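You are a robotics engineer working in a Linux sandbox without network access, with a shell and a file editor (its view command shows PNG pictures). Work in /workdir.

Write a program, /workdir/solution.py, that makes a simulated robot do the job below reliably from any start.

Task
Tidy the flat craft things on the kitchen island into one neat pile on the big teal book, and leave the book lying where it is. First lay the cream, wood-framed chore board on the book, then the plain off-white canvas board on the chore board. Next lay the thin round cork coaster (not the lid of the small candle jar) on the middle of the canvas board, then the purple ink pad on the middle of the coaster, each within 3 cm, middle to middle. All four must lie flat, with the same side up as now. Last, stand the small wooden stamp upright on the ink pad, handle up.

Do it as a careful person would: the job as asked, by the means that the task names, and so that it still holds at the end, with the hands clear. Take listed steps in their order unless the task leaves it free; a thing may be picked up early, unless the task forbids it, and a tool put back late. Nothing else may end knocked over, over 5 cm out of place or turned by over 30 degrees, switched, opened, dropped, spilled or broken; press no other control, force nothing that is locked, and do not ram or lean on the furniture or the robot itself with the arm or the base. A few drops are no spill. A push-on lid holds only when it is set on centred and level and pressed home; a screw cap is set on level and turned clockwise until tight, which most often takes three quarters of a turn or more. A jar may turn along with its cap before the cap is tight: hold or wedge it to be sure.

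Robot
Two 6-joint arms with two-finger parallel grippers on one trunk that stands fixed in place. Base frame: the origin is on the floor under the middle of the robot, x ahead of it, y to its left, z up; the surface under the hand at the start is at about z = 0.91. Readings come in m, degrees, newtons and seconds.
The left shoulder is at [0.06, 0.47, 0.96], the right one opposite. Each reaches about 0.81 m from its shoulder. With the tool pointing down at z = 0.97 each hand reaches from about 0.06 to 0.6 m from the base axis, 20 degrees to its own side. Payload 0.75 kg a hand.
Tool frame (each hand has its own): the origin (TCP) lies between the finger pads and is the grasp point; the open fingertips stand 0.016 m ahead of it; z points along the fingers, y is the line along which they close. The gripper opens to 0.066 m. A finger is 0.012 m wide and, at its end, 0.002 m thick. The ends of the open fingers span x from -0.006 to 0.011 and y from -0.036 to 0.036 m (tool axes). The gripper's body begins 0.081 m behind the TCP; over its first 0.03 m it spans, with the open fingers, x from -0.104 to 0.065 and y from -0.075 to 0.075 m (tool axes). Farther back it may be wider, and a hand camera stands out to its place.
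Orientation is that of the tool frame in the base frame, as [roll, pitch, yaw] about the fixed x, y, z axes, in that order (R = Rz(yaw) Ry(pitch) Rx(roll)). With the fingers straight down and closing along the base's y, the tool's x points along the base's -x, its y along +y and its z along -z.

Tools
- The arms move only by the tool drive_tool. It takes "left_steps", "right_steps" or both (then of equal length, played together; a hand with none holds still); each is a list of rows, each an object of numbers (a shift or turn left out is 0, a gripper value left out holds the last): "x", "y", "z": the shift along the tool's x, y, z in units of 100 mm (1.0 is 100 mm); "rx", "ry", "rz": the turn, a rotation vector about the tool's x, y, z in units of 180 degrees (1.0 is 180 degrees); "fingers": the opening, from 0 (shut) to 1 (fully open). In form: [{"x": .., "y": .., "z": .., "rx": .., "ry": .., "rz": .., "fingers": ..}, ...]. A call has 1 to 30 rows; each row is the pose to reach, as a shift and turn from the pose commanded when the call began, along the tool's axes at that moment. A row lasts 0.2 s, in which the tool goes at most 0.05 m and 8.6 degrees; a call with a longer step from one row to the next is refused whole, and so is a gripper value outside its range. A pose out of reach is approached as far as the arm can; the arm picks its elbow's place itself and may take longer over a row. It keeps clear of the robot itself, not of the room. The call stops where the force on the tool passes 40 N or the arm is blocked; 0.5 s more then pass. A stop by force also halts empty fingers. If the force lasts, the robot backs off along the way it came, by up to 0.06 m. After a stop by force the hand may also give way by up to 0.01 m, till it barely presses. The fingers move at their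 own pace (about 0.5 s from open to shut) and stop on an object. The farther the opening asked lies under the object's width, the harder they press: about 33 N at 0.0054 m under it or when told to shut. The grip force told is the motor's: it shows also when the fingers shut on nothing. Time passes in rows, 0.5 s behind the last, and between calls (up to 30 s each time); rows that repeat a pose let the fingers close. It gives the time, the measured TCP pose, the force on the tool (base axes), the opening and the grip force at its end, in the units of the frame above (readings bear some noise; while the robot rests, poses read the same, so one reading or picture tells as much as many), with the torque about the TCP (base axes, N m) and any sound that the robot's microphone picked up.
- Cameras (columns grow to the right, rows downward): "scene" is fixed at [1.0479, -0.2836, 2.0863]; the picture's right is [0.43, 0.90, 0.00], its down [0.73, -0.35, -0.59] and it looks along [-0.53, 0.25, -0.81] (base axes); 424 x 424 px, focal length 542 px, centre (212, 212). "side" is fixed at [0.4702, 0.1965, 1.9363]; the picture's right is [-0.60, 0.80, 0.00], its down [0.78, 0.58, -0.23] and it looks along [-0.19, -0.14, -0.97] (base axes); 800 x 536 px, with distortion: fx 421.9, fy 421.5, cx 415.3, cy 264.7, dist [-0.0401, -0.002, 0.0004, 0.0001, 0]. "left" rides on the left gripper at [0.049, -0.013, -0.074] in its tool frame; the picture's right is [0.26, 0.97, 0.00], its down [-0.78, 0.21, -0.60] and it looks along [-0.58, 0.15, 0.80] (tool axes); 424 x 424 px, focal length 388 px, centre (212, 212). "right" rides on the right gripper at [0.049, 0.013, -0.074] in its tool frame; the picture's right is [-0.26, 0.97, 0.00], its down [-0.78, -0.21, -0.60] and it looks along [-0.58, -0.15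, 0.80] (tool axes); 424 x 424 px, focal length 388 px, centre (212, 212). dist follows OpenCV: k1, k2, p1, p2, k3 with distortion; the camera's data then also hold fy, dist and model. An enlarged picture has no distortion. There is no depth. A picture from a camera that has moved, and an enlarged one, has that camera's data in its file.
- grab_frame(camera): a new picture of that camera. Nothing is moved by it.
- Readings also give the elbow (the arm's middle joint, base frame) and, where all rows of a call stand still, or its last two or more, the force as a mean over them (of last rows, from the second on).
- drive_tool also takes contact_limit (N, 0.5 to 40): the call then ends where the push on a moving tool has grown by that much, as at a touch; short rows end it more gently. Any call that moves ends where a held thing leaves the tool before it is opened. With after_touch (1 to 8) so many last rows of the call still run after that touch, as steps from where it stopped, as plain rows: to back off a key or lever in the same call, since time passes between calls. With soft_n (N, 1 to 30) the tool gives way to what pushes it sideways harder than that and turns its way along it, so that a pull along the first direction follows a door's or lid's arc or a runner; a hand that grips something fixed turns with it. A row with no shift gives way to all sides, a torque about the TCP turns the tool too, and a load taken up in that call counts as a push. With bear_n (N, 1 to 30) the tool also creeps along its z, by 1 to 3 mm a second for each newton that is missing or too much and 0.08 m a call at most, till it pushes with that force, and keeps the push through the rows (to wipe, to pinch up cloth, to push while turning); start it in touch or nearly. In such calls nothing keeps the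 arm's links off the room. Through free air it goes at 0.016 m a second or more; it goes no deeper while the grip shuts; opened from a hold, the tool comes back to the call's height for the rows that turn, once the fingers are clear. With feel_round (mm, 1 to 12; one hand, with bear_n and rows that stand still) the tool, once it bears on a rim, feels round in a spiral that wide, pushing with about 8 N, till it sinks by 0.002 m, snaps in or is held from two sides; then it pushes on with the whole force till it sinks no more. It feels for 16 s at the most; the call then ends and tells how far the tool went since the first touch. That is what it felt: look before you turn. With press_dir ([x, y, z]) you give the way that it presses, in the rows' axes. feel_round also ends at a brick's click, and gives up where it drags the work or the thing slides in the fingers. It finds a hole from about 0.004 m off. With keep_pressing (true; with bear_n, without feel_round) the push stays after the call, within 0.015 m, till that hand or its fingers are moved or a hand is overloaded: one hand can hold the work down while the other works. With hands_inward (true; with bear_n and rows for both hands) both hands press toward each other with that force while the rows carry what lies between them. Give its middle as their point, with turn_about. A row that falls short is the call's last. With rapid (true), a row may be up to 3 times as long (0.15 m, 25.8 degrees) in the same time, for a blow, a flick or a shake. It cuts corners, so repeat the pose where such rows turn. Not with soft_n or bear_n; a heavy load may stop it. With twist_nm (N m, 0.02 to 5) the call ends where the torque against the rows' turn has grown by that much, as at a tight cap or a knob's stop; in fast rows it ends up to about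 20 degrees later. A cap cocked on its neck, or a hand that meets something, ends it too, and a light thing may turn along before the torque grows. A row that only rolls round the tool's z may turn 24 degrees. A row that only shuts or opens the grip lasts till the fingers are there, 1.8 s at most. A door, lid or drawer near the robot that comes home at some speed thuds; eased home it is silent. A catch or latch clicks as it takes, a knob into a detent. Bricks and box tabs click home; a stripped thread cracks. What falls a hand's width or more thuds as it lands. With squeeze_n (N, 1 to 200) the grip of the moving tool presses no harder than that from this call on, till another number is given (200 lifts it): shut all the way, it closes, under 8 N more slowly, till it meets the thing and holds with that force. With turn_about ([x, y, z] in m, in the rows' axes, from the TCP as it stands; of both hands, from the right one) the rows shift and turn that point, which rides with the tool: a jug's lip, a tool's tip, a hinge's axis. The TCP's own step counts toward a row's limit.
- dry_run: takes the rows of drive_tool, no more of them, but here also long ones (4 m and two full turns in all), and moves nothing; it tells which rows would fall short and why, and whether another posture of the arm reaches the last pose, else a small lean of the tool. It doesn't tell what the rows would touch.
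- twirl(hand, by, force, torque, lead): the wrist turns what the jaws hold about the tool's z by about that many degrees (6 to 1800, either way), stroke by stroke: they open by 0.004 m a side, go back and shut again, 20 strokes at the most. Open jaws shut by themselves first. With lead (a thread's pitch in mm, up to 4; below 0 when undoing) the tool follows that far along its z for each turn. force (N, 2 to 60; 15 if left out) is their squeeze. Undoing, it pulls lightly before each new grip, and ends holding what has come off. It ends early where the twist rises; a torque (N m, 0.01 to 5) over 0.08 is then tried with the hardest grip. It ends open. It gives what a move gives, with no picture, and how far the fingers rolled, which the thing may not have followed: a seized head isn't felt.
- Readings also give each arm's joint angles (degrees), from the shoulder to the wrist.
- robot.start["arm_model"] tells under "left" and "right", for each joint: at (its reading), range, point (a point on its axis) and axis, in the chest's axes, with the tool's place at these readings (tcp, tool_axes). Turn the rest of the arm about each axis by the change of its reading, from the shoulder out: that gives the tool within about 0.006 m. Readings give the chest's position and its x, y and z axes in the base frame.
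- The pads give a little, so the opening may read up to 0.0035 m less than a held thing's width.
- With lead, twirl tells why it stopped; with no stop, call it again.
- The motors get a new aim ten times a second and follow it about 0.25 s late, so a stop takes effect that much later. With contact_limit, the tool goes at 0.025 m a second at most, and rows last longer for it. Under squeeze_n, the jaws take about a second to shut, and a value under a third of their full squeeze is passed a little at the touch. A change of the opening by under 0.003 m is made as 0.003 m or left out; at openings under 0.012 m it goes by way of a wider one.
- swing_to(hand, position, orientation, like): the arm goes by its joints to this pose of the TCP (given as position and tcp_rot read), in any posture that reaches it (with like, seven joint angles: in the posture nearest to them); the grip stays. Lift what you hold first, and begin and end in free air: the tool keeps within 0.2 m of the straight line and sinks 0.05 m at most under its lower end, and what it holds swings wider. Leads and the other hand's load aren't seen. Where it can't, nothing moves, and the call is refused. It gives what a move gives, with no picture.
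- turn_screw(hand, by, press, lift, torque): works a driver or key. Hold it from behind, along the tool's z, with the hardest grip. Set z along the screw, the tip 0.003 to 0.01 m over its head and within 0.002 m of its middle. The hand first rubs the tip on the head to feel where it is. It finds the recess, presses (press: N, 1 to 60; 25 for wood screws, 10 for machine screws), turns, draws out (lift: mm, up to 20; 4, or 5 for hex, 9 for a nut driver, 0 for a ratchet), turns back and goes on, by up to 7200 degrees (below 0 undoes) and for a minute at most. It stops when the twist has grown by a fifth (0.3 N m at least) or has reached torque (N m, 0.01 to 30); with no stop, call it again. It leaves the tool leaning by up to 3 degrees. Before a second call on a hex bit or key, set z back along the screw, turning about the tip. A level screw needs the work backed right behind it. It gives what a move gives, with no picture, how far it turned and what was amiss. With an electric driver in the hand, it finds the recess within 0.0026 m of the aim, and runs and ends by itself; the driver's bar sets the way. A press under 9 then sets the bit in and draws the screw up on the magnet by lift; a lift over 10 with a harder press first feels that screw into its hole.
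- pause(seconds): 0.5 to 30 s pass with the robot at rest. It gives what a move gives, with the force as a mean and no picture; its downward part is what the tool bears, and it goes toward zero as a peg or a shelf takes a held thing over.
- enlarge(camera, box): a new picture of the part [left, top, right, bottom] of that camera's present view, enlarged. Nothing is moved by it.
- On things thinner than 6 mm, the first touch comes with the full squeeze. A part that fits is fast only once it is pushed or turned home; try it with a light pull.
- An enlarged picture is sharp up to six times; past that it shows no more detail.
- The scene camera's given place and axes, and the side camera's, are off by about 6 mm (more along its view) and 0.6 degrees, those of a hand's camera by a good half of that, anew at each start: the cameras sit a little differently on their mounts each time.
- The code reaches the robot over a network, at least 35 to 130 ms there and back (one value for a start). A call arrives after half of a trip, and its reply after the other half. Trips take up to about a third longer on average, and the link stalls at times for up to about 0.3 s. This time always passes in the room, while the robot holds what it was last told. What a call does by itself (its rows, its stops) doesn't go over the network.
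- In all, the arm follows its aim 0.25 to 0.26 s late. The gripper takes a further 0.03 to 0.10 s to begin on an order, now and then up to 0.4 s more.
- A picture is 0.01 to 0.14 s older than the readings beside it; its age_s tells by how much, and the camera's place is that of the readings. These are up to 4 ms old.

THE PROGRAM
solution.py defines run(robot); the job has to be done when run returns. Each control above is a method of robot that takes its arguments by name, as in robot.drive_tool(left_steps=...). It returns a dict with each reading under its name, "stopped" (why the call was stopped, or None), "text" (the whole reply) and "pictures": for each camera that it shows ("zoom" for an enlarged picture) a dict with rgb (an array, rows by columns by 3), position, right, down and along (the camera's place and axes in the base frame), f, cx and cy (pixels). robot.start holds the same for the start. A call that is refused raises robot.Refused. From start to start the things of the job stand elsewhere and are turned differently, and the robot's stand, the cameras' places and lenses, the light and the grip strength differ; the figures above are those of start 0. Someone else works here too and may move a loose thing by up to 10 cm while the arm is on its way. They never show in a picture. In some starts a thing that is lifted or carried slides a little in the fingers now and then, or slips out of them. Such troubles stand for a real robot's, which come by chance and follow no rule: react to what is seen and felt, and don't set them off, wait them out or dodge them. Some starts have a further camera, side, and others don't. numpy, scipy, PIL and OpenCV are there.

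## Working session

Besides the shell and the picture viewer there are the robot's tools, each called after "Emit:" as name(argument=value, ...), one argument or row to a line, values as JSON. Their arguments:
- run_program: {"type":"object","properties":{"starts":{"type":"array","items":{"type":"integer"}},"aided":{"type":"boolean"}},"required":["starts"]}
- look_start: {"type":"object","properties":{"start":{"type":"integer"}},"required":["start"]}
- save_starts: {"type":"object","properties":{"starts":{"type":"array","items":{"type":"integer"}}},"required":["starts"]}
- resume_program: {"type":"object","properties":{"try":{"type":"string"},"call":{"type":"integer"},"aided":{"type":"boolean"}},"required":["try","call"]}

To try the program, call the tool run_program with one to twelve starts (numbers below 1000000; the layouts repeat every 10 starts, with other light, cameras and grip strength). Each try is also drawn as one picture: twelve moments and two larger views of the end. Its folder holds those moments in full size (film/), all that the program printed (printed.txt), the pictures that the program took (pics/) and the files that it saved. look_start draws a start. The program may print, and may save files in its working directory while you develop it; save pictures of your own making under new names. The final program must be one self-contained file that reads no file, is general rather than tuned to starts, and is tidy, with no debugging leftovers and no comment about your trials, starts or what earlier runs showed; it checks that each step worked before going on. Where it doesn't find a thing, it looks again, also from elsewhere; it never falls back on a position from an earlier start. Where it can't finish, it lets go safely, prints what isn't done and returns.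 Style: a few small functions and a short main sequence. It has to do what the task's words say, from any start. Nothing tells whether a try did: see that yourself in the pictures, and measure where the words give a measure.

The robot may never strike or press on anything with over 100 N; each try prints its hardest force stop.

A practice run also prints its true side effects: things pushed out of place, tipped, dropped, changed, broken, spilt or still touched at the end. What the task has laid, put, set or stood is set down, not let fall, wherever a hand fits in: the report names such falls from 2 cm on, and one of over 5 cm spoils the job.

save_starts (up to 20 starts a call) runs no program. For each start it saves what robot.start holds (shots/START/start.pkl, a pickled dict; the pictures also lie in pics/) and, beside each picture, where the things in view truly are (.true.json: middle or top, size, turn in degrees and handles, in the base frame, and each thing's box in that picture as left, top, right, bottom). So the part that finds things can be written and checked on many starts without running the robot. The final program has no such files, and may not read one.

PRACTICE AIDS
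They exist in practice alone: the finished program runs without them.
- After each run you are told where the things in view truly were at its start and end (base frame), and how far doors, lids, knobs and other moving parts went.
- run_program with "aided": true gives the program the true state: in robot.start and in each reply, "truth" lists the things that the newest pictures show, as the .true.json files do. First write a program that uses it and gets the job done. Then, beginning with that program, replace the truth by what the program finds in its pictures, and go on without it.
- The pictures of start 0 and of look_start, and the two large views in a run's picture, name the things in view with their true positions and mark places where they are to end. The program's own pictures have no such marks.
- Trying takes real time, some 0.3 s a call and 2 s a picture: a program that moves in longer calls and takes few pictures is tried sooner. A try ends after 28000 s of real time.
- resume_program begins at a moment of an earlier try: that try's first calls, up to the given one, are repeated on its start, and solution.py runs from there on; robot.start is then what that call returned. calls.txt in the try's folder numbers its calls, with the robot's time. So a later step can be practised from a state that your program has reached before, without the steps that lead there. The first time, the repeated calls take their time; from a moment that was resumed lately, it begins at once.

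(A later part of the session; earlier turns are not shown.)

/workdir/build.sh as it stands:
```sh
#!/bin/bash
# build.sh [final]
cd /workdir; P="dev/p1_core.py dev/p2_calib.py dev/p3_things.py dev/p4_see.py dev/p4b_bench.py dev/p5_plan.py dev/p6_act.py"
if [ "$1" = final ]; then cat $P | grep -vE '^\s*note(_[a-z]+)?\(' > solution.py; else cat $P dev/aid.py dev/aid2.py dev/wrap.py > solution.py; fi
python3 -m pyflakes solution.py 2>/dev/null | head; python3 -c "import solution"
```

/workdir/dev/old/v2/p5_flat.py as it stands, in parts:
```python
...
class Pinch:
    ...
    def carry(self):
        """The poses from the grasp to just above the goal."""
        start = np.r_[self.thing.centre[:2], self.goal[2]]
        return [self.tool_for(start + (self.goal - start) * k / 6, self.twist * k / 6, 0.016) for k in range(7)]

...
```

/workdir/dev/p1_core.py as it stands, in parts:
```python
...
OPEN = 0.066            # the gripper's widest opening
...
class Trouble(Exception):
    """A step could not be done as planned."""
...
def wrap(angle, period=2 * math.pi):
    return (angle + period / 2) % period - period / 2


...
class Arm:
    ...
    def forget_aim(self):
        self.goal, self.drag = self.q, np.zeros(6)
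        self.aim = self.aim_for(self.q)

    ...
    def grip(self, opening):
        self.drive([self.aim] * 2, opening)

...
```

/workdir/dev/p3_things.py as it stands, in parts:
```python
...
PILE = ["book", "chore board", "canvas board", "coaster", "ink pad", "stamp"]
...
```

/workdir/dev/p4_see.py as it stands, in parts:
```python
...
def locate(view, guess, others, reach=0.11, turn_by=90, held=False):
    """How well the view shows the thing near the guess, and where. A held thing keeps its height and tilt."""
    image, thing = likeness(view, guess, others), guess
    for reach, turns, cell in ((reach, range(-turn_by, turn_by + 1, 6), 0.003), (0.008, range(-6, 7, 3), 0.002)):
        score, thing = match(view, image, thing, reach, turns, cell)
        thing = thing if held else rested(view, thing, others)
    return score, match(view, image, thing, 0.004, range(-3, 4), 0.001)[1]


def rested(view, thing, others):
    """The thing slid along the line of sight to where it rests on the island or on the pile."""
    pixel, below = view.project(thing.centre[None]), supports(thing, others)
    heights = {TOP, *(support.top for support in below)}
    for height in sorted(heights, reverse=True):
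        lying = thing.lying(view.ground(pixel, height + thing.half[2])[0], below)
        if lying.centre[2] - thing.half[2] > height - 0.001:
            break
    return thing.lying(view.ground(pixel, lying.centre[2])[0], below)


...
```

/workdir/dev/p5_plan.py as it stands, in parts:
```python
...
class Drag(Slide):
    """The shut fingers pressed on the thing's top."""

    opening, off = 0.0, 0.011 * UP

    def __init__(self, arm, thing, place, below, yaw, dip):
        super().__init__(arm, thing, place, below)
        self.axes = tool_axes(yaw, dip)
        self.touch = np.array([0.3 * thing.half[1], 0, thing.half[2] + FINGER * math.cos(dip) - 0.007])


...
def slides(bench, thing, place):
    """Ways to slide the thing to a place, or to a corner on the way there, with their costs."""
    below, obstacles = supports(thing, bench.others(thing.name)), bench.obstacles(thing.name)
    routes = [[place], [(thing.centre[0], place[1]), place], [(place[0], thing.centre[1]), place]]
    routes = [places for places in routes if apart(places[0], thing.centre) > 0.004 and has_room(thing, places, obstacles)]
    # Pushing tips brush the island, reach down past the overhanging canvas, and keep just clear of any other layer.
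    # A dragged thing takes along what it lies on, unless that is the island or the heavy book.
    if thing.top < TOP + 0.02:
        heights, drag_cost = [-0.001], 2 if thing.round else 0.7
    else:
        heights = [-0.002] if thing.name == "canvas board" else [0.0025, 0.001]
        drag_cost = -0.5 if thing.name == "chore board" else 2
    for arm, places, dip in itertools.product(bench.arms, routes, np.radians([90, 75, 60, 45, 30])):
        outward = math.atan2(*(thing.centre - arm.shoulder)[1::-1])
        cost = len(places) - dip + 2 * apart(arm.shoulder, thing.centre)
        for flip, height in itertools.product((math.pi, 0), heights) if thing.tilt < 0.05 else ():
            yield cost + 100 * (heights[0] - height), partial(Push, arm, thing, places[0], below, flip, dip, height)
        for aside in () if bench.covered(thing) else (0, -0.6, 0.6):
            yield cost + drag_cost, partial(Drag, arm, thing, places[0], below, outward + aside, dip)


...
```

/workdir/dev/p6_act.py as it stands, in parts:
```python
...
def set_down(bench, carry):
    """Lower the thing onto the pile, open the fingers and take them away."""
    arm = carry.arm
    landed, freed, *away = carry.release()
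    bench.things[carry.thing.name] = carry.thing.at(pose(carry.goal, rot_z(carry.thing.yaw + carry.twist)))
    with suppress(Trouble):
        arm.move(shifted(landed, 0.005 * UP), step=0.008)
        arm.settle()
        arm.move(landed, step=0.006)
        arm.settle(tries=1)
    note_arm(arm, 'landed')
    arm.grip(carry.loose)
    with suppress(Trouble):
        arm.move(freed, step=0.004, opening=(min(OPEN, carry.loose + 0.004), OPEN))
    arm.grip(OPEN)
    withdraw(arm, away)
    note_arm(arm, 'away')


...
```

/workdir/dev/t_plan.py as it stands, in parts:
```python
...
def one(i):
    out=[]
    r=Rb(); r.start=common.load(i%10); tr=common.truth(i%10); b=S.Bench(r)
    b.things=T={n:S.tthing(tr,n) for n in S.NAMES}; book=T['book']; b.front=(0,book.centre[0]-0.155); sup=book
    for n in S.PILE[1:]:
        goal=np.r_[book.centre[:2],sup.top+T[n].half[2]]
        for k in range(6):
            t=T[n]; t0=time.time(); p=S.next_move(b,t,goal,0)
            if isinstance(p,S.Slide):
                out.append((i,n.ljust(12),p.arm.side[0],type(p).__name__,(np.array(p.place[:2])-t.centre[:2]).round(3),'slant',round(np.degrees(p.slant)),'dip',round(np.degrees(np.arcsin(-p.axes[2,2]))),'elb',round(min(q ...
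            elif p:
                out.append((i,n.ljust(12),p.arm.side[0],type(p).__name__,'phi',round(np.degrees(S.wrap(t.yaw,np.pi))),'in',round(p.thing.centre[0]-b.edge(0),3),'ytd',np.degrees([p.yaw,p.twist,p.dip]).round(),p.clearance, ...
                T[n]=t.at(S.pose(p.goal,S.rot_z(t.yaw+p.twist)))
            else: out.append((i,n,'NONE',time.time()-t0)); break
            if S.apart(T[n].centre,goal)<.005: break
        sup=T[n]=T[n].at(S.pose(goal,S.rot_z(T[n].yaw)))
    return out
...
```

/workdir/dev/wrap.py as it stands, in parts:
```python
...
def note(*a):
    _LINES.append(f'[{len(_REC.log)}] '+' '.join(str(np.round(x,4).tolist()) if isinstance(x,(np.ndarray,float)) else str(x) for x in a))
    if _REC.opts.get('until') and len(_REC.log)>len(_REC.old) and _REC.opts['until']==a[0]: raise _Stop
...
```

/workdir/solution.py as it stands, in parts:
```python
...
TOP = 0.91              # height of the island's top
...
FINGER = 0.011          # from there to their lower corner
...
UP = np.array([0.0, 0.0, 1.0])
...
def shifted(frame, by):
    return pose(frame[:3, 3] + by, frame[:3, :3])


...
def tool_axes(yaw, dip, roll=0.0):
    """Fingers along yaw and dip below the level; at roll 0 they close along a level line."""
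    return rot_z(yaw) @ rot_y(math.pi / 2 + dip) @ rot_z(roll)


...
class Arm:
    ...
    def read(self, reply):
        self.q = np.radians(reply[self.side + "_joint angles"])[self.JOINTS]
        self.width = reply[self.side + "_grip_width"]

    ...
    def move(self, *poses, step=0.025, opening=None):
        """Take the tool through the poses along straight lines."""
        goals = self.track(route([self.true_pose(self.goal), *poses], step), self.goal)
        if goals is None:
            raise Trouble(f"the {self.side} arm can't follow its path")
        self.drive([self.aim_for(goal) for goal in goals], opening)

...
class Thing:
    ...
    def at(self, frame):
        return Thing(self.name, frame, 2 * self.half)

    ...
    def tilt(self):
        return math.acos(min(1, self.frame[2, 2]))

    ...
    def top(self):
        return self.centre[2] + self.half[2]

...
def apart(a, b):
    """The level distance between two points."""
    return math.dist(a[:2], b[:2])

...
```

```bash
cd /workdir; python3 - <<'P'
def sub(path, old, new, count=1):
    s=open(path).read()
    assert s.count(old)>=1, (path, old)
    open(path,'w').write(s.replace(old,new,count))
p='dev/p4_see.py'
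sub(p,'A held thing keeps its height and tilt.','A held thing stays in the plane of the guess.')
sub(p,'thing = thing if held else rested(view, thing, others)','thing = in_plane(view, thing, guess) if held else rested(view, thing, others)')
sub(p,'''def rested(view''','''def in_plane(view, thing, guess):
    """The thing slid along the line of sight into the plane in which the guess lies."""
    sight, normal = thing.centre - view.frame[:3, 3], guess.frame[:3, 2]
    return thing.at(shifted(thing.frame, sight * ((guess.centre - thing.centre) @ normal) / (sight @ normal)))


def rested(view''')
p='dev/p5_plan.py'
sub(p,'''    """The shut fingers pressed on the thing's top."""

    opening, off = 0.0, 0.011 * UP
''','''    """The shut fingers pressed on the thing's top, deeper where the outstretched arm is softer."""

    opening = 0.0
''')
sub(p,'''        self.axes = tool_axes(yaw, dip)
        self.touch = np.array([0.3 * thing.half[1], 0, thing.half[2] + FINGER * math.cos(dip) - 0.007])
''','''        press = 0.007 + 0.02 * max(0, apart(arm.shoulder, thing.centre) - 0.5)
        self.axes, self.off = tool_axes(yaw, dip), (press + 0.004) * UP
        self.touch = np.array([0.3 * thing.half[1], 0, thing.half[2] + 0.006 * math.cos(dip) - press])
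''')
sub(p,'''    # A dragged thing takes along what it lies on, unless that is the island or the heavy book.
    if thing.top < TOP + 0.02:
        heights, drag_cost = [-0.001], 2 if thing.round else 0.7
    else:
        heights = [-0.002] if thing.name == "canvas board" else [0.0025, 0.001]
        drag_cost = -0.5 if thing.name == "chore board" else 2
''','''    # Flipped, the fingers wedge the rim down. A dragged thing takes along any layer under it but the heavy book.
    if thing.top < TOP + 0.02:
        heights, flip_cost, drag_cost = [-0.001], 0, 2 if thing.round else 0.7
    else:
        heights = [-0.002] if thing.name == "canvas board" else [0.0025, 0.001]
        flip_cost, drag_cost = 0.8, -1.2 if thing.name == "chore board" else 2.5
''')
sub(p,'''            yield cost + 100 * (heights[0] - height), partial(Push, arm, thing, places[0], below, flip, dip, height)
''','''            extra = flip_cost * bool(flip) + 100 * (heights[0] - height)
            yield cost + extra, partial(Push, arm, thing, places[0], below, flip, dip, height)
''')
sub('dev/p6_act.py','arm.move(shifted(landed, 0.005 * UP), step=0.008)','arm.move(shifted(landed, 0.007 * UP), step=0.008)')
sub('dev/t_plan.py',"'slant',","'xf',round(p.axes[:,0]@p.forward,1),'slant',")
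P
./build.sh; python3 dev/t_plan.py | grep "Push\|Drag" | grep -v coaster | grep "\[0.0[5-9]\|\[0.1\|0.052\|NONE"; git stash list 2>/dev/null; sed -i 's/flip_cost, drag_cost = 0.8/flip_cost, drag_cost = 0.0/' solution.py;  python3 dev/t_plan.py | grep "canvas.*Push" | grep "\[0.0[5-9]\|\[0.1\|0.052\|NONE"; ./build.sh
```

```text
0 chore board  l Drag [0.076 0.001] xf -0.5 slant 0 dip 75 elb 1.19 0.1
0 canvas board l Push [0.073 0.001] xf -1.0 slant 1 dip 90 elb 1.36 0.1
1 chore board  l Drag [0.103 0.002] xf -0.5 slant 0 dip 75 elb 0.91 0.1
1 canvas board l Push [0.071 0.001] xf -1.0 slant 1 dip 90 elb 1.09 0.0
2 chore board  l Drag [0.114 0.002] xf -0.5 slant 0 dip 75 elb 1.18 0.1
2 canvas board l Push [0.072 0.001] xf -1.0 slant 1 dip 90 elb 1.36 0.0
3 chore board  l Push [0.077 0.001] xf -1.0 slant 1 dip 90 elb 0.88 0.4
3 canvas board l Push [0.071 0.001] xf -1.0 slant 0 dip 90 elb 0.9 0.0
4 chore board  l Drag [0.076 0.001] xf -0.5 slant 0 dip 75 elb 1.19 0.2
4 canvas board l Push [0.071 0.001] xf -1.0 slant 1 dip 90 elb 1.36 0.0
5 chore board  l Drag [0.076 0.001] xf -0.5 slant 0 dip 75 elb 1.19 0.1
5 canvas board l Push [0.072 0.001] xf -1.0 slant 1 dip 90 elb 1.36 0.0
6 chore board  l Drag [-0.052 -0.033] xf 0.6 slant 0 dip 90 elb 1.87 0.8
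6 chore board  l Drag [0.089 0.002] xf -0.6 slant 0 dip 90 elb 1.03 0.0
6 canvas board l Push [0.072 0.001] xf -1.0 slant 1 dip 90 elb 1.57 0.0
7 chore board  l Drag [0.077 0.001] xf -0.6 slant 0 dip 75 elb 0.93 0.2
7 canvas board l Push [0.073 0.001] xf -1.0 slant 0 dip 90 elb 1.2 0.0
8 chore board  l Drag [0.077 0.001] xf -0.5 slant 0 dip 75 elb 1.19 0.1
8 canvas board l Push [0.071 0.001] xf -1.0 slant 1 dip 90 elb 1.36 0.0
9 chore board  l Drag [0.077 0.001] xf -0.5 slant 0 dip 75 elb 0.92 0.1
9 canvas board r Push [-0.001  0.052] xf -1.0 slant 0 dip 75 elb 1.09 0.1
0 canvas board l Push [0.073 0.001] xf 1.0 slant 1 dip 90 elb 1.36 0.0
1 canvas board l Push [0.071 0.001] xf 1.0 slant 1 dip 90 elb 1.09 0.0
2 canvas board l Push [0.072 0.001] xf 1.0 slant 1 dip 90 elb 1.36 0.0
3 canvas board l Push [0.071 0.001] xf 1.0 slant 0 dip 90 elb 0.9 0.1
4 canvas board l Push [0.071 0.001] xf 1.0 slant 1 dip 90 elb 1.36 0.0
5 canvas board l Push [0.072 0.001] xf 1.0 slant 1 dip 90 elb 1.36 0.0
6 canvas board l Push [0.072 0.001] xf 1.0 slant 1 dip 90 elb 1.57 0.0
7 canvas board l Push [0.073 0.001] xf 1.0 slant 0 dip 90 elb 1.2 0.1
8 canvas board l Push [0.071 0.001] xf 1.0 slant 1 dip 90 elb 1.36 0.0
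9 canvas board r Push [-0.001  0.052] xf -1.0 slant 0 dip 75 elb 1.09 0.1
```

```bash
cd /workdir; cat > dev/inj_drop.py <<'P'

# ======== dev: injected drops
_bring=bring; _DROP=set(PILE[1:]); _R=[]
def bring(bench, carry):
    name=carry.thing.name
    if not _R: _R.append(np.random.default_rng(int(_REC.start['pictures']['scene']['rgb'].sum())))
    if name not in _DROP: return _bring(bench,carry)
    _DROP.discard(name)
    arm,path=carry.arm,carry.path(); k=int(_R[0].integers(1,6))
    arm.move(path[0],step=0.012); arm.move(*path[1:k+1],step=.02)
    with suppress(Trouble):
        if isinstance(carry,Pinch):
            arm.grip(carry.width+0.003)
            arm.read(_REC.drive_tool(**{arm.side+'_steps':[dict(z=-0.5,fingers=.4)]*2},rapid=True))
            arm.read(_REC.drive_tool(**{arm.side+'_steps':[dict(z=0.001,fingers=.4)]}))
            arm.forget_aim()
        else: arm.grip(OPEN)
    note('STATE DROPPED',name,k)
    raise Trouble('dropped')
P
cat > dev/mkinj.sh <<'E'
#!/bin/bash
cd /workdir; cat dev/p1_core.py dev/p2_calib.py dev/p3_things.py dev/p4_see.py dev/p4b_bench.py dev/p5_plan.py dev/p6_act.py dev/aid.py dev/aid2.py $1 dev/wrap.py > solution.py; python3 -c "import solution"
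E
chmod +x dev/mkinj.sh; dev/mkinj.sh dev/inj_drop.py
```

```text
(no output)
```

Emit:
run_program(
  starts=[30,31,32,33,34,36,37,39],
  aided=true,
)

```text
start 30: the program ran to its end; ended at 724 s after 831 calls; force stops 4, the hardest at 58 N; side effects: cork coaster was dropped, not set down; picture: runs/017_start30/film.png
truly, at the start (base frame, m): chore board middle [0.344, 0.251, 0.913], turned 88.0 degrees; first atlas book middle [0.415, 0.08, 0.924], turned -179.0 degrees; canvas board middle [0.39, -0.131, 0.912], turned 162.0 degrees; cork coaster middle [0.324, -0.317, 0.913], turned -85.0 degrees; ink pad middle [0.624, 0.292, 0.916], turned 5.0 degrees; chore stamp middle [0.629, 0.12, 0.939], turned -140.0 degrees; cork candle lid middle [0.58, -0.265, 0.968], turned 90.0 degrees; cedar candle middle [0.58, -0.265, 0.935], turned 115.0 degrees
truly, at the end (base frame, m): chore board middle [0.42, 0.096, 0.941], turned 85.0 degrees; first atlas book middle [0.418, 0.084, 0.924], turned -91.0 degrees; canvas board middle [0.416, 0.097, 0.946], turned 173.0 degrees; cork coaster middle [0.09, -0.196, 0.049], turned 161.0 degrees; ink pad middle [0.624, 0.292, 0.916], turned 5.0 degrees; chore stamp middle [0.629, 0.12, 0.939], turned -140.0 degrees; hobnail glass middle [0.45, -0.59, 0.804], turned 90.0 degrees
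Looking again: dropped.
Looking again: the chore board has moved.
Looking again: dropped.
Looking again: dropped.
Looking again: the right arm was stopped: stopped in row 5 (right hand): the force on the tool passed its limit at 40 N (the readings are from after t
Looking again: the right arm was stopped: stopped in row 4 (right hand): the force on the tool passed its limit at 46 N (the readings are from after t
Looking again: the right arm was stopped: stopped in row 3 (right hand): the force on the tool passed its limit at 58 N (the readings are from after t
Looking again: the right arm was stopped: stopped in row 3 (right hand): the force on the tool passed its limit at 58 N (the readings are from after t
Looking again: the coaster has moved.
Looking again: the coaster has moved.
Looking again: the coaster has moved.
Looking again: the fingers have missed the coaster.
Not finished, as the coaster is not to be found. Still to go on the pile: coaster, ink pad, stamp.

start 31: the program ran to its end; ended at 231 s after 230 calls; force stops 0; side effects: canvas board on the floor; canvas board was dropped, not set down; canvas board was let fall 89 cm into its place; picture: runs/017_start31/film.png
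truly, at the start (base frame, m): chore board middle [0.385, 0.262, 0.913], turned 135.0 degrees; first atlas book middle [0.415, 0.03, 0.924], turned -179.0 degrees; canvas board middle [0.384, -0.171, 0.912], turned -179.0 degrees; cork coaster middle [0.45, -0.356, 0.913], turned -31.0 degrees; ink pad middle [0.638, 0.266, 0.916], turned 18.0 degrees; chore stamp middle [0.578, 0.188, 0.939], turned 69.0 degrees; cork candle lid middle [0.58, -0.315, 0.968], turned 90.0 degrees; cedar candle middle [0.58, -0.315, 0.935], turned 115.0 degrees
truly, at the end (base frame, m): chore board middle [0.422, 0.03, 0.941], turned 89.0 degrees; first atlas book middle [0.415, 0.03, 0.924], turned 159.0 degrees; canvas board middle [0.188, -0.231, 0.033], turned -177.0 degrees; cork coaster middle [0.45, -0.356, 0.913], turned -31.0 degrees; ink pad middle [0.638, 0.266, 0.916], turned 18.0 degrees; chore stamp middle [0.578, 0.188, 0.939], turned 69.0 degrees; cork candle lid middle [0.58, -0.315, 0.968], turned 90.0 degrees; cedar candle middle [0.58, -0.315, 0.935], turned 115.0 degrees
Looking again: dropped.
Looking again: dropped.
Not finished, as the canvas board is not to be found. Still to go on the pile: canvas board, coaster, ink pad, stamp.

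start 32: the program ran to its end; ended at 119 s after 126 calls; force stops 0; side effects: chore board on the floor; picture: runs/017_start32/film.png
truly, at the start (base frame, m): chore board middle [0.364, 0.285, 0.913], turned 3.0 degrees; first atlas book middle [0.415, 0.08, 0.924], turned -179.0 degrees; canvas board middle [0.342, -0.104, 0.912], turned -4.0 degrees; cork coaster middle [0.384, -0.301, 0.913], turned 79.0 degrees; ink pad middle [0.613, 0.3, 0.916], turned 93.0 degrees; chore stamp middle [0.609, 0.207, 0.939], turned 14.0 degrees; cork candle lid middle [0.58, -0.265, 0.968], turned 90.0 degrees; cedar candle middle [0.58, -0.265, 0.935], turned 115.0 degrees; hobnail glass middle [0.45, -0.59, 0.804], turned 90.0 degrees
truly, at the end (base frame, m): chore board middle [0.285, 0.203, 0.026], turned -4.0 degrees; first atlas book middle [0.415, 0.08, 0.924], turned 16.0 degrees; canvas board middle [0.342, -0.104, 0.912], turned -4.0 degrees; cork coaster middle [0.384, -0.301, 0.913], turned 79.0 degrees; ink pad middle [0.613, 0.3, 0.916], turned 93.0 degrees; chore stamp middle [0.609, 0.207, 0.939], turned 14.0 degrees; hobnail glass middle [0.45, -0.59, 0.804], turned 90.0 degrees
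Looking again: dropped.
Not finished, as the chore board is not to be found. Still to go on the pile: chore board, canvas board, coaster, ink pad, stamp.

start 33: the program ran to its end; ended at 217 s after 229 calls; force stops 0; side effects: canvas board on the floor; picture: runs/017_start33/film.png
truly, at the start (base frame, m): chore board middle [0.407, 0.263, 0.913], turned 74.0 degrees; first atlas book middle [0.465, 0.03, 0.924], turned -179.0 degrees; canvas board middle [0.446, -0.152, 0.912], turned -2.0 degrees; cork coaster middle [0.382, -0.343, 0.913], turned -135.0 degrees; ink pad middle [0.579, 0.233, 0.916], turned 91.0 degrees; chore stamp middle [0.694, 0.081, 0.939], turned 142.0 degrees; cork candle lid middle [0.63, -0.315, 0.968], turned 90.0 degrees
truly, at the end (base frame, m): chore board middle [0.459, 0.033, 0.941], turned 83.0 degrees; first atlas book middle [0.465, 0.03, 0.924], turned -53.0 degrees; canvas board middle [0.216, -0.164, 0.038], turned 154.0 degrees; cork coaster middle [0.382, -0.343, 0.913], turned -135.0 degrees; ink pad middle [0.579, 0.233, 0.916], turned 91.0 degrees; chore stamp middle [0.694, 0.081, 0.939], turned 142.0 degrees
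truly, parts that move: gadget drawer slides from 0 (shut) to 420 (open) mm: 0 at the start, 0 to 0 on the way, 0 at the end
Looking again: dropped.
Looking again: the canvas board has moved.
Looking again: dropped.
Not finished, as the canvas board is not to be found. Still to go on the pile: canvas board, coaster, ink pad, stamp.

start 34: the program ran to its end; ended at 288 s after 301 calls; force stops 0; side effects: canvas board was dropped, not set down; canvas board was let fall 83 cm into its place; picture: runs/017_start34/film.png
truly, at the start (base frame, m): chore board middle [0.338, 0.313, 0.913], turned 155.0 degrees; first atlas book middle [0.415, 0.08, 0.924], turned -179.0 degrees; canvas board middle [0.372, -0.139, 0.912], turned -158.0 degrees; cork coaster middle [0.371, -0.312, 0.913], turned -77.0 degrees; ink pad middle [0.624, 0.288, 0.916], turned 33.0 degrees; chore stamp middle [0.528, 0.281, 0.939], turned 67.0 degrees; cork candle lid middle [0.58, -0.265, 0.968], turned 90.0 degrees; cedar candle middle [0.58, -0.265, 0.935], turned 115.0 degrees
truly, at the end (base frame, m): chore board middle [0.412, 0.08, 0.941], turned 89.0 degrees; first atlas book middle [0.415, 0.08, 0.924], turned 23.0 degrees; canvas board middle [0.162, -0.03, 0.108], turned 80.0 degrees; cork coaster middle [0.371, -0.312, 0.913], turned -77.0 degrees; ink pad middle [0.624, 0.288, 0.916], turned 33.0 degrees; chore stamp middle [0.528, 0.281, 0.939], turned 67.0 degrees
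Looking again: dropped.
Looking again: dropped.
Not finished, as the canvas board is not to be found. Still to go on the pile: canvas board, coaster, ink pad, stamp.

start 36: the program ran to its end; ended at 161 s after 178 calls; force stops 0; side effects: none; picture: runs/017_start36/film.png
truly, at the start (base frame, m): chore board middle [0.379, 0.367, 0.913], turned 71.0 degrees; first atlas book middle [0.415, 0.13, 0.924], turned -179.0 degrees; canvas board middle [0.372, -0.069, 0.912], turned -179.0 degrees; cork coaster middle [0.452, -0.271, 0.915], turned -84.0 degrees; ink pad middle [0.615, 0.365, 0.916], turned 18.0 degrees; chore stamp middle [0.598, 0.171, 0.939], turned 19.0 degrees; hobnail glass middle [0.45, -0.54, 0.804], turned 90.0 degrees; cork candle lid middle [0.58, -0.215, 0.968], turned 90.0 degrees; cedar candle middle [0.58, -0.215, 0.935], turned 115.0 degrees
truly, at the end (base frame, m): chore board middle [0.34, 0.284, 0.927], turned 88.0 degrees; first atlas book middle [0.415, 0.13, 0.924], turned -85.0 degrees; canvas board middle [0.372, -0.069, 0.912], turned -179.0 degrees; cork coaster middle [0.452, -0.271, 0.915], turned -84.0 degrees; ink pad middle [0.615, 0.365, 0.916], turned 18.0 degrees; chore stamp middle [0.598, 0.171, 0.939], turned 19.0 degrees; hobnail glass middle [0.45, -0.54, 0.804], turned 90.0 degrees
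Looking again: dropped.
Looking again: the fingers have missed the chore board.
Not finished, as the chore board is not to be found. Still to go on the pile: chore board, canvas board, coaster, ink pad, stamp.

start 37: the program ran to its end; ended at 130 s after 144 calls; force stops 0; side effects: none; picture: runs/017_start37/film.png
truly, at the start (base frame, m): chore board middle [0.418, 0.318, 0.913], turned 128.0 degrees; first atlas book middle [0.465, 0.08, 0.924], turned -179.0 degrees; canvas board middle [0.419, -0.124, 0.912], turned 168.0 degrees; cork coaster middle [0.423, -0.301, 0.913], turned 98.0 degrees; ink pad middle [0.611, 0.287, 0.916], turned 130.0 degrees; chore stamp middle [0.705, 0.272, 0.939], turned 140.0 degrees; cork candle lid middle [0.63, -0.265, 0.968], turned 90.0 degrees; cedar candle middle [0.63, -0.265, 0.935], turned 115.0 degrees; gadget drawer middle [0.548, 0.021, 0.768], slid to 0.0 (shut 0.0, open 0.42)
truly, at the end (base frame, m): chore board middle [0.363, 0.134, 0.941], turned 94.0 degrees; first atlas book middle [0.465, 0.08, 0.924], turned -53.0 degrees; canvas board middle [0.419, -0.124, 0.912], turned 168.0 degrees; cork coaster middle [0.423, -0.301, 0.913], turned 98.0 degrees; ink pad middle [0.611, 0.287, 0.916], turned 130.0 degrees; chore stamp middle [0.705, 0.272, 0.939], turned 140.0 degrees
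truly, parts that move: gadget drawer slides from 0 (shut) to 420 (open) mm: 0 at the start, 0 to 0 on the way, 0 at the end
Looking again: the chore board has moved.
Looking again: dropped.
Not finished, as the chore board is not to be found. Still to go on the pile: chore board, canvas board, coaster, ink pad, stamp.

start 39: the program ran to its end; ended at 264 s after 262 calls; force stops 0; side effects: none; picture: runs/017_start39/film.png
truly, at the start (base frame, m): chore board middle [0.404, 0.263, 0.913], turned -106.0 degrees; first atlas book middle [0.415, 0.03, 0.924], turned -179.0 degrees; canvas board middle [0.39, -0.19, 0.912], turned 90.0 degrees; cork coaster middle [0.448, -0.356, 0.913], turned 84.0 degrees; ink pad middle [0.662, 0.242, 0.916], turned -154.0 degrees; chore stamp middle [0.624, 0.113, 0.939], turned 41.0 degrees; cork candle lid middle [0.58, -0.315, 0.968], turned 90.0 degrees; cedar candle middle [0.58, -0.315, 0.935], turned 115.0 degrees
truly, at the end (base frame, m): chore board middle [0.413, 0.031, 0.941], turned -89.0 degrees; first atlas book middle [0.415, 0.03, 0.924], turned 66.0 degrees; canvas board middle [0.385, -0.092, 0.934], turned 161.0 degrees; cork coaster middle [0.448, -0.356, 0.913], turned 84.0 degrees; ink pad middle [0.662, 0.242, 0.916], turned -154.0 degrees; chore stamp middle [0.624, 0.113, 0.939], turned 41.0 degrees; cork candle lid middle [0.58, -0.315, 0.968], turned 90.0 degrees; cedar candle middle [0.58, -0.315, 0.935], turned 115.0 degrees
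truly, parts that move: thermometer power key slides from 0 (shut) to 2 (open) mm: -0 at the start, -0 to -0 on the way, -0 at the end
Looking again: the chore board has moved.
Looking again: dropped.
Looking again: dropped.
Not finished, as the chore board is not to be found. Still to go on the pile: chore board, canvas board, coaster, ink pad, stamp.
```

```bash
cd /workdir; for s in 36 37 39; do echo == $s; sed -n '/DROPPED/,$p' runs/017_start$s/notes.txt | grep -v "check \(candle\|stamp\|ink\|coaster\)" | cut -c1-150 | tail -24; done
```

```text
== 36
[107] Drag chore board left [0.3341, 0.3276] 0.0 [0.0, -0.0, -1.0] cpu 12
[110]       glance scene chore board 0.52 [0.318, 0.271, 0.93] -13 tilt 10 vs guess [3, -1, 0] 0 vs truth [-3, 2, 0] -2 tilt 12
[112]       glance scene chore board 0.48 [0.318, 0.271, 0.93] -11 tilt 11 vs guess [0, 0, -1] 1 vs truth [-3, 2, 0] 0 tilt 12
[113]    pressed  tip [0.3398, 0.2713, 0.9315] miss [0.0009, 0.0001, 0.0059] F [4.0, -1.8, 20.5] w 0.0
[114]    slid     tip [0.3574, 0.3188, 0.9215] miss [0.0018, -0.0083, 0.0125] F [5.8, -8.6, 16.9] w 0.0
[115]       glance scene chore board 0.08 [0.295, 0.308, 0.913] -3  vs guess [-39, -20, 0] 8 vs truth [-35, 26, -15] 0 tilt 12
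[124]       check canvas board 0.8 [0.364, -0.068, 0.912] 1  vs truth [-8, 1, 0] 0 tilt 0
[125]       check chore board 0.54 [0.305, 0.3, 0.913] -8  vs truth [-25, 18, -14] -5 tilt 11
[126]       check book 0.66 [0.411, 0.133, 0.924] 0  vs truth [-4, 3, 0] -1 tilt 90
[126] STATE chore board [-0.1064, 0.1675, -0.028] -8
[126] CARRY chore board left [10.0, 8.0, 8.0] 0.016 cpu 13
[130]       glance scene chore board 0.06 [0.3, 0.306, 0.913] -3  vs guess [-5, 6, 0] 5 vs truth [-30, 24, -14] 0 tilt 11
[132]       glance scene chore board 0.06 [0.3, 0.306, 0.913] -3  vs guess [-5, 6, 0] 5 vs truth [-30, 24, -14] 0 tilt 11
[134]    at grasp tip [0.2327, 0.2876, 0.9128] miss [0.0001, -0.0001, -0.0003] F [-3.0, -4.1, 5.1] w 0.03
[135]    gripped  tip [0.2332, 0.288, 0.9121] miss [0.0006, 0.0002, -0.0009] F [-2.2, -3.4, 2.6] w 0.0
[137] PRINT Looking again: the fingers have missed the chore board.
[144]       check canvas board 0.8 [0.364, -0.068, 0.912] 1  vs truth [-8, 1, 0] 0 tilt 0
[145]       check chore board 0.1 [0.182, 0.409, 0.913] 68  vs truth [-158, 125, -14] 70 tilt 11
[149]       check chore board 0.17 [0.136, 0.291, 0.913] 69  vs truth [-204, 7, -14] 71 tilt 11
[150]       check chore board 0.1 [0.182, 0.409, 0.913] 68  vs truth [-158, 125, -14] 70 tilt 11
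[151]       check book 0.8 [0.411, 0.132, 0.924] 0  vs truth [-4, 2, 0] -1 tilt 90
[165]       check chore board 0.06 [0.312, 0.309, 0.913] -1  vs truth [-28, 25, -14] 1 tilt 11
[178] PRINT Not finished, as the chore board is not to be found. Still to go on the pile: chore board, canvas board, coaster, ink pad, stamp.
[178] real 383 cpu 17
== 37
[101] STATE DROPPED chore board 5
[101] PRINT Looking again: dropped.
[108]       check canvas board 0.75 [0.413, -0.126, 0.912] -12  vs truth [-6, -2, 0] 0 tilt 0
[109]       check chore board 0.02 [0.275, 0.251, 0.913] 5  vs truth [-88, 117, -28] 1 tilt 0
[113]       check chore board 0.2 [0.113, 0.101, 0.913] 4  vs truth [-250, -33, -28] 0 tilt 0
[114]       check chore board 0.19 [0.113, 0.101, 0.913] 4  vs truth [-250, -33, -28] 0 tilt 0
[115]       check chore board 0.02 [0.273, 0.251, 0.913] 4  vs truth [-90, 117, -28] 0 tilt 0
[116]       check book 0.36 [0.459, 0.08, 0.924] 0  vs truth [-6, 0, 0] -1 tilt 90
[143]       check chore board 0.19 [0.145, 0.077, 0.913] -86  vs truth [-218, -57, -28] -90 tilt 0
[144]       check chore board 0.16 [0.24, 0.278, 0.913] -86  vs truth [-123, 144, -28] -90 tilt 0
[144] PRINT Not finished, as the chore board is not to be found. Still to go on the pile: chore board, canvas board, coaster, ink pad, stamp.
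[144] real 282 cpu 14
== 39
[187] Push canvas board right [0.2928, -0.1823] 0.0402 [0.0, -0.0, -1.0] cpu 16
[190]       glance scene canvas board 0.52 [0.386, -0.196, 0.912] -91  vs guess [1, -2, 0] 0 vs truth [-4, -6, 0] -1 tilt 0
[192]       glance scene canvas board 0.51 [0.386, -0.195, 0.912] -91  vs guess [0, 1, 0] 0 vs truth [-4, -5, 0] -1 tilt 0
[193]    pressed  tip [0.468, -0.2038, 0.9089] miss [0.0015, 0.0007, -0.0001] F [21.2, 11.0, 2.5] w 0.04
[194]    slid     tip [0.3738, -0.1907, 0.9094] miss [0.0006, 0.0012, 0.0004] F [16.1, 12.1, 1.3] w 0.04
[195]       glance scene canvas board 0.52 [0.292, -0.188, 0.912] -92  vs guess [-1, -6, 0] -1 vs truth [-3, -5, 0] -1 tilt 0
[204]       check canvas board 0.7 [0.29, -0.187, 0.912] -92  vs truth [-5, -4, 0] -1 tilt 0
[205]       check chore board 0.22 [0.411, 0.024, 0.941] 0  vs truth [-2, -7, 0] -1 tilt 0
[206]       check book 0.68 [0.414, 0.027, 0.924] 0  vs truth [-1, -3, 0] -1 tilt 90
[206] STATE canvas board [-0.1212, -0.2113, -0.034] 88
[206] CARRY canvas board right [0.0, 92.0, 20.0] 0.016 cpu 18
[211]       glance scene canvas board 0.68 [0.29, -0.187, 0.912] -92  vs guess [0, 0, 0] 0 vs truth [-5, -4, 0] -1 tilt 0
[213]       glance scene canvas board 0.68 [0.29, -0.187, 0.912] -92  vs guess [0, 0, 0] 0 vs truth [-5, -4, 0] -1 tilt 0
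[216]    at grasp tip [0.2481, -0.1876, 0.9125] miss [0.0003, -0.0003, 0.0005] F [-3.0, 8.1, -0.6] w 0.03
[217]    gripped  tip [0.2495, -0.1876, 0.9144] miss [0.0016, -0.0003, 0.0023] F [-3.3, 4.7, 2.6] w 0.005
[222] STATE DROPPED canvas board 5
[222] PRINT Looking again: dropped.
[229]       check canvas board 0.53 [0.381, -0.098, 0.934] -18 tilt 13 vs truth [-4, -6, 0] 1 tilt 12
[230]       check chore board 0.08 [0.411, 0.024, 0.941] 0  vs truth [-2, -7, 0] -1 tilt 0
[234]       check chore board 0.08 [0.41, 0.024, 0.941] 0  vs truth [-3, -7, 0] -1 tilt 0
[235]       check chore board 0.08 [0.411, 0.024, 0.941] 0  vs truth [-2, -7, 0] -1 tilt 0
[236]       check book 0.42 [0.414, 0.025, 0.924] 0  vs truth [-1, -5, 0] -1 tilt 90
[262] PRINT Not finished, as the chore board is not to be found. Still to go on the pile: chore board, canvas board, coaster, ink pad, stamp.
[262] real 635 cpu 22
```

```bash
cd /workdir; cat build.sh; ls dev; wc -l dev/p*.py; ./build.sh final; wc -l solution.py
```

```text
#!/bin/bash
# build.sh [final]
cd /workdir; P="dev/p1_core.py dev/p2_calib.py dev/p3_things.py dev/p4_see.py dev/p4b_bench.py dev/p5_plan.py dev/p6_act.py"
if [ "$1" = final ]; then cat $P | grep -vE '^\s*note(_[a-z]+)?\(' > solution.py; else cat $P dev/aid.py dev/aid2.py dev/wrap.py > solution.py; fi
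python3 -m pyflakes solution.py 2>/dev/null | head; python3 -c "import solution"
aid.py
aid2.py
ba.py
camerr.py
common.py
drags.py
exp1.py
exp2.py
exp2b.py
exp3.py
exp3b.py
exp4.py
exp5.py
exp6.py
inj_drop.py
jl.py
lagfit.py
lagfit2.py
lib.py
lib0.py
loc.py
mkcache.py
mkexp.sh
mkinj.sh
mkmatch.py
o.png
o1.py
old
p1_core.py
p2_calib.py
p3_things.py
p4_see.py
p4b_bench.py
p5_plan.py
p6_act.py
replay.txt
scenes0.png
scenes10.png
seen.py
sheet.py
show.py
summ.py
t_cal.py
t_glob.py
t_plan.py
t_re.py
t_see.py
wrap.py
  321 dev/p1_core.py
   68 dev/p2_calib.py
  115 dev/p3_things.py
  120 dev/p4_see.py
  132 dev/p4b_bench.py
  325 dev/p5_plan.py
  198 dev/p6_act.py
 1279 total
1265 solution.py
```

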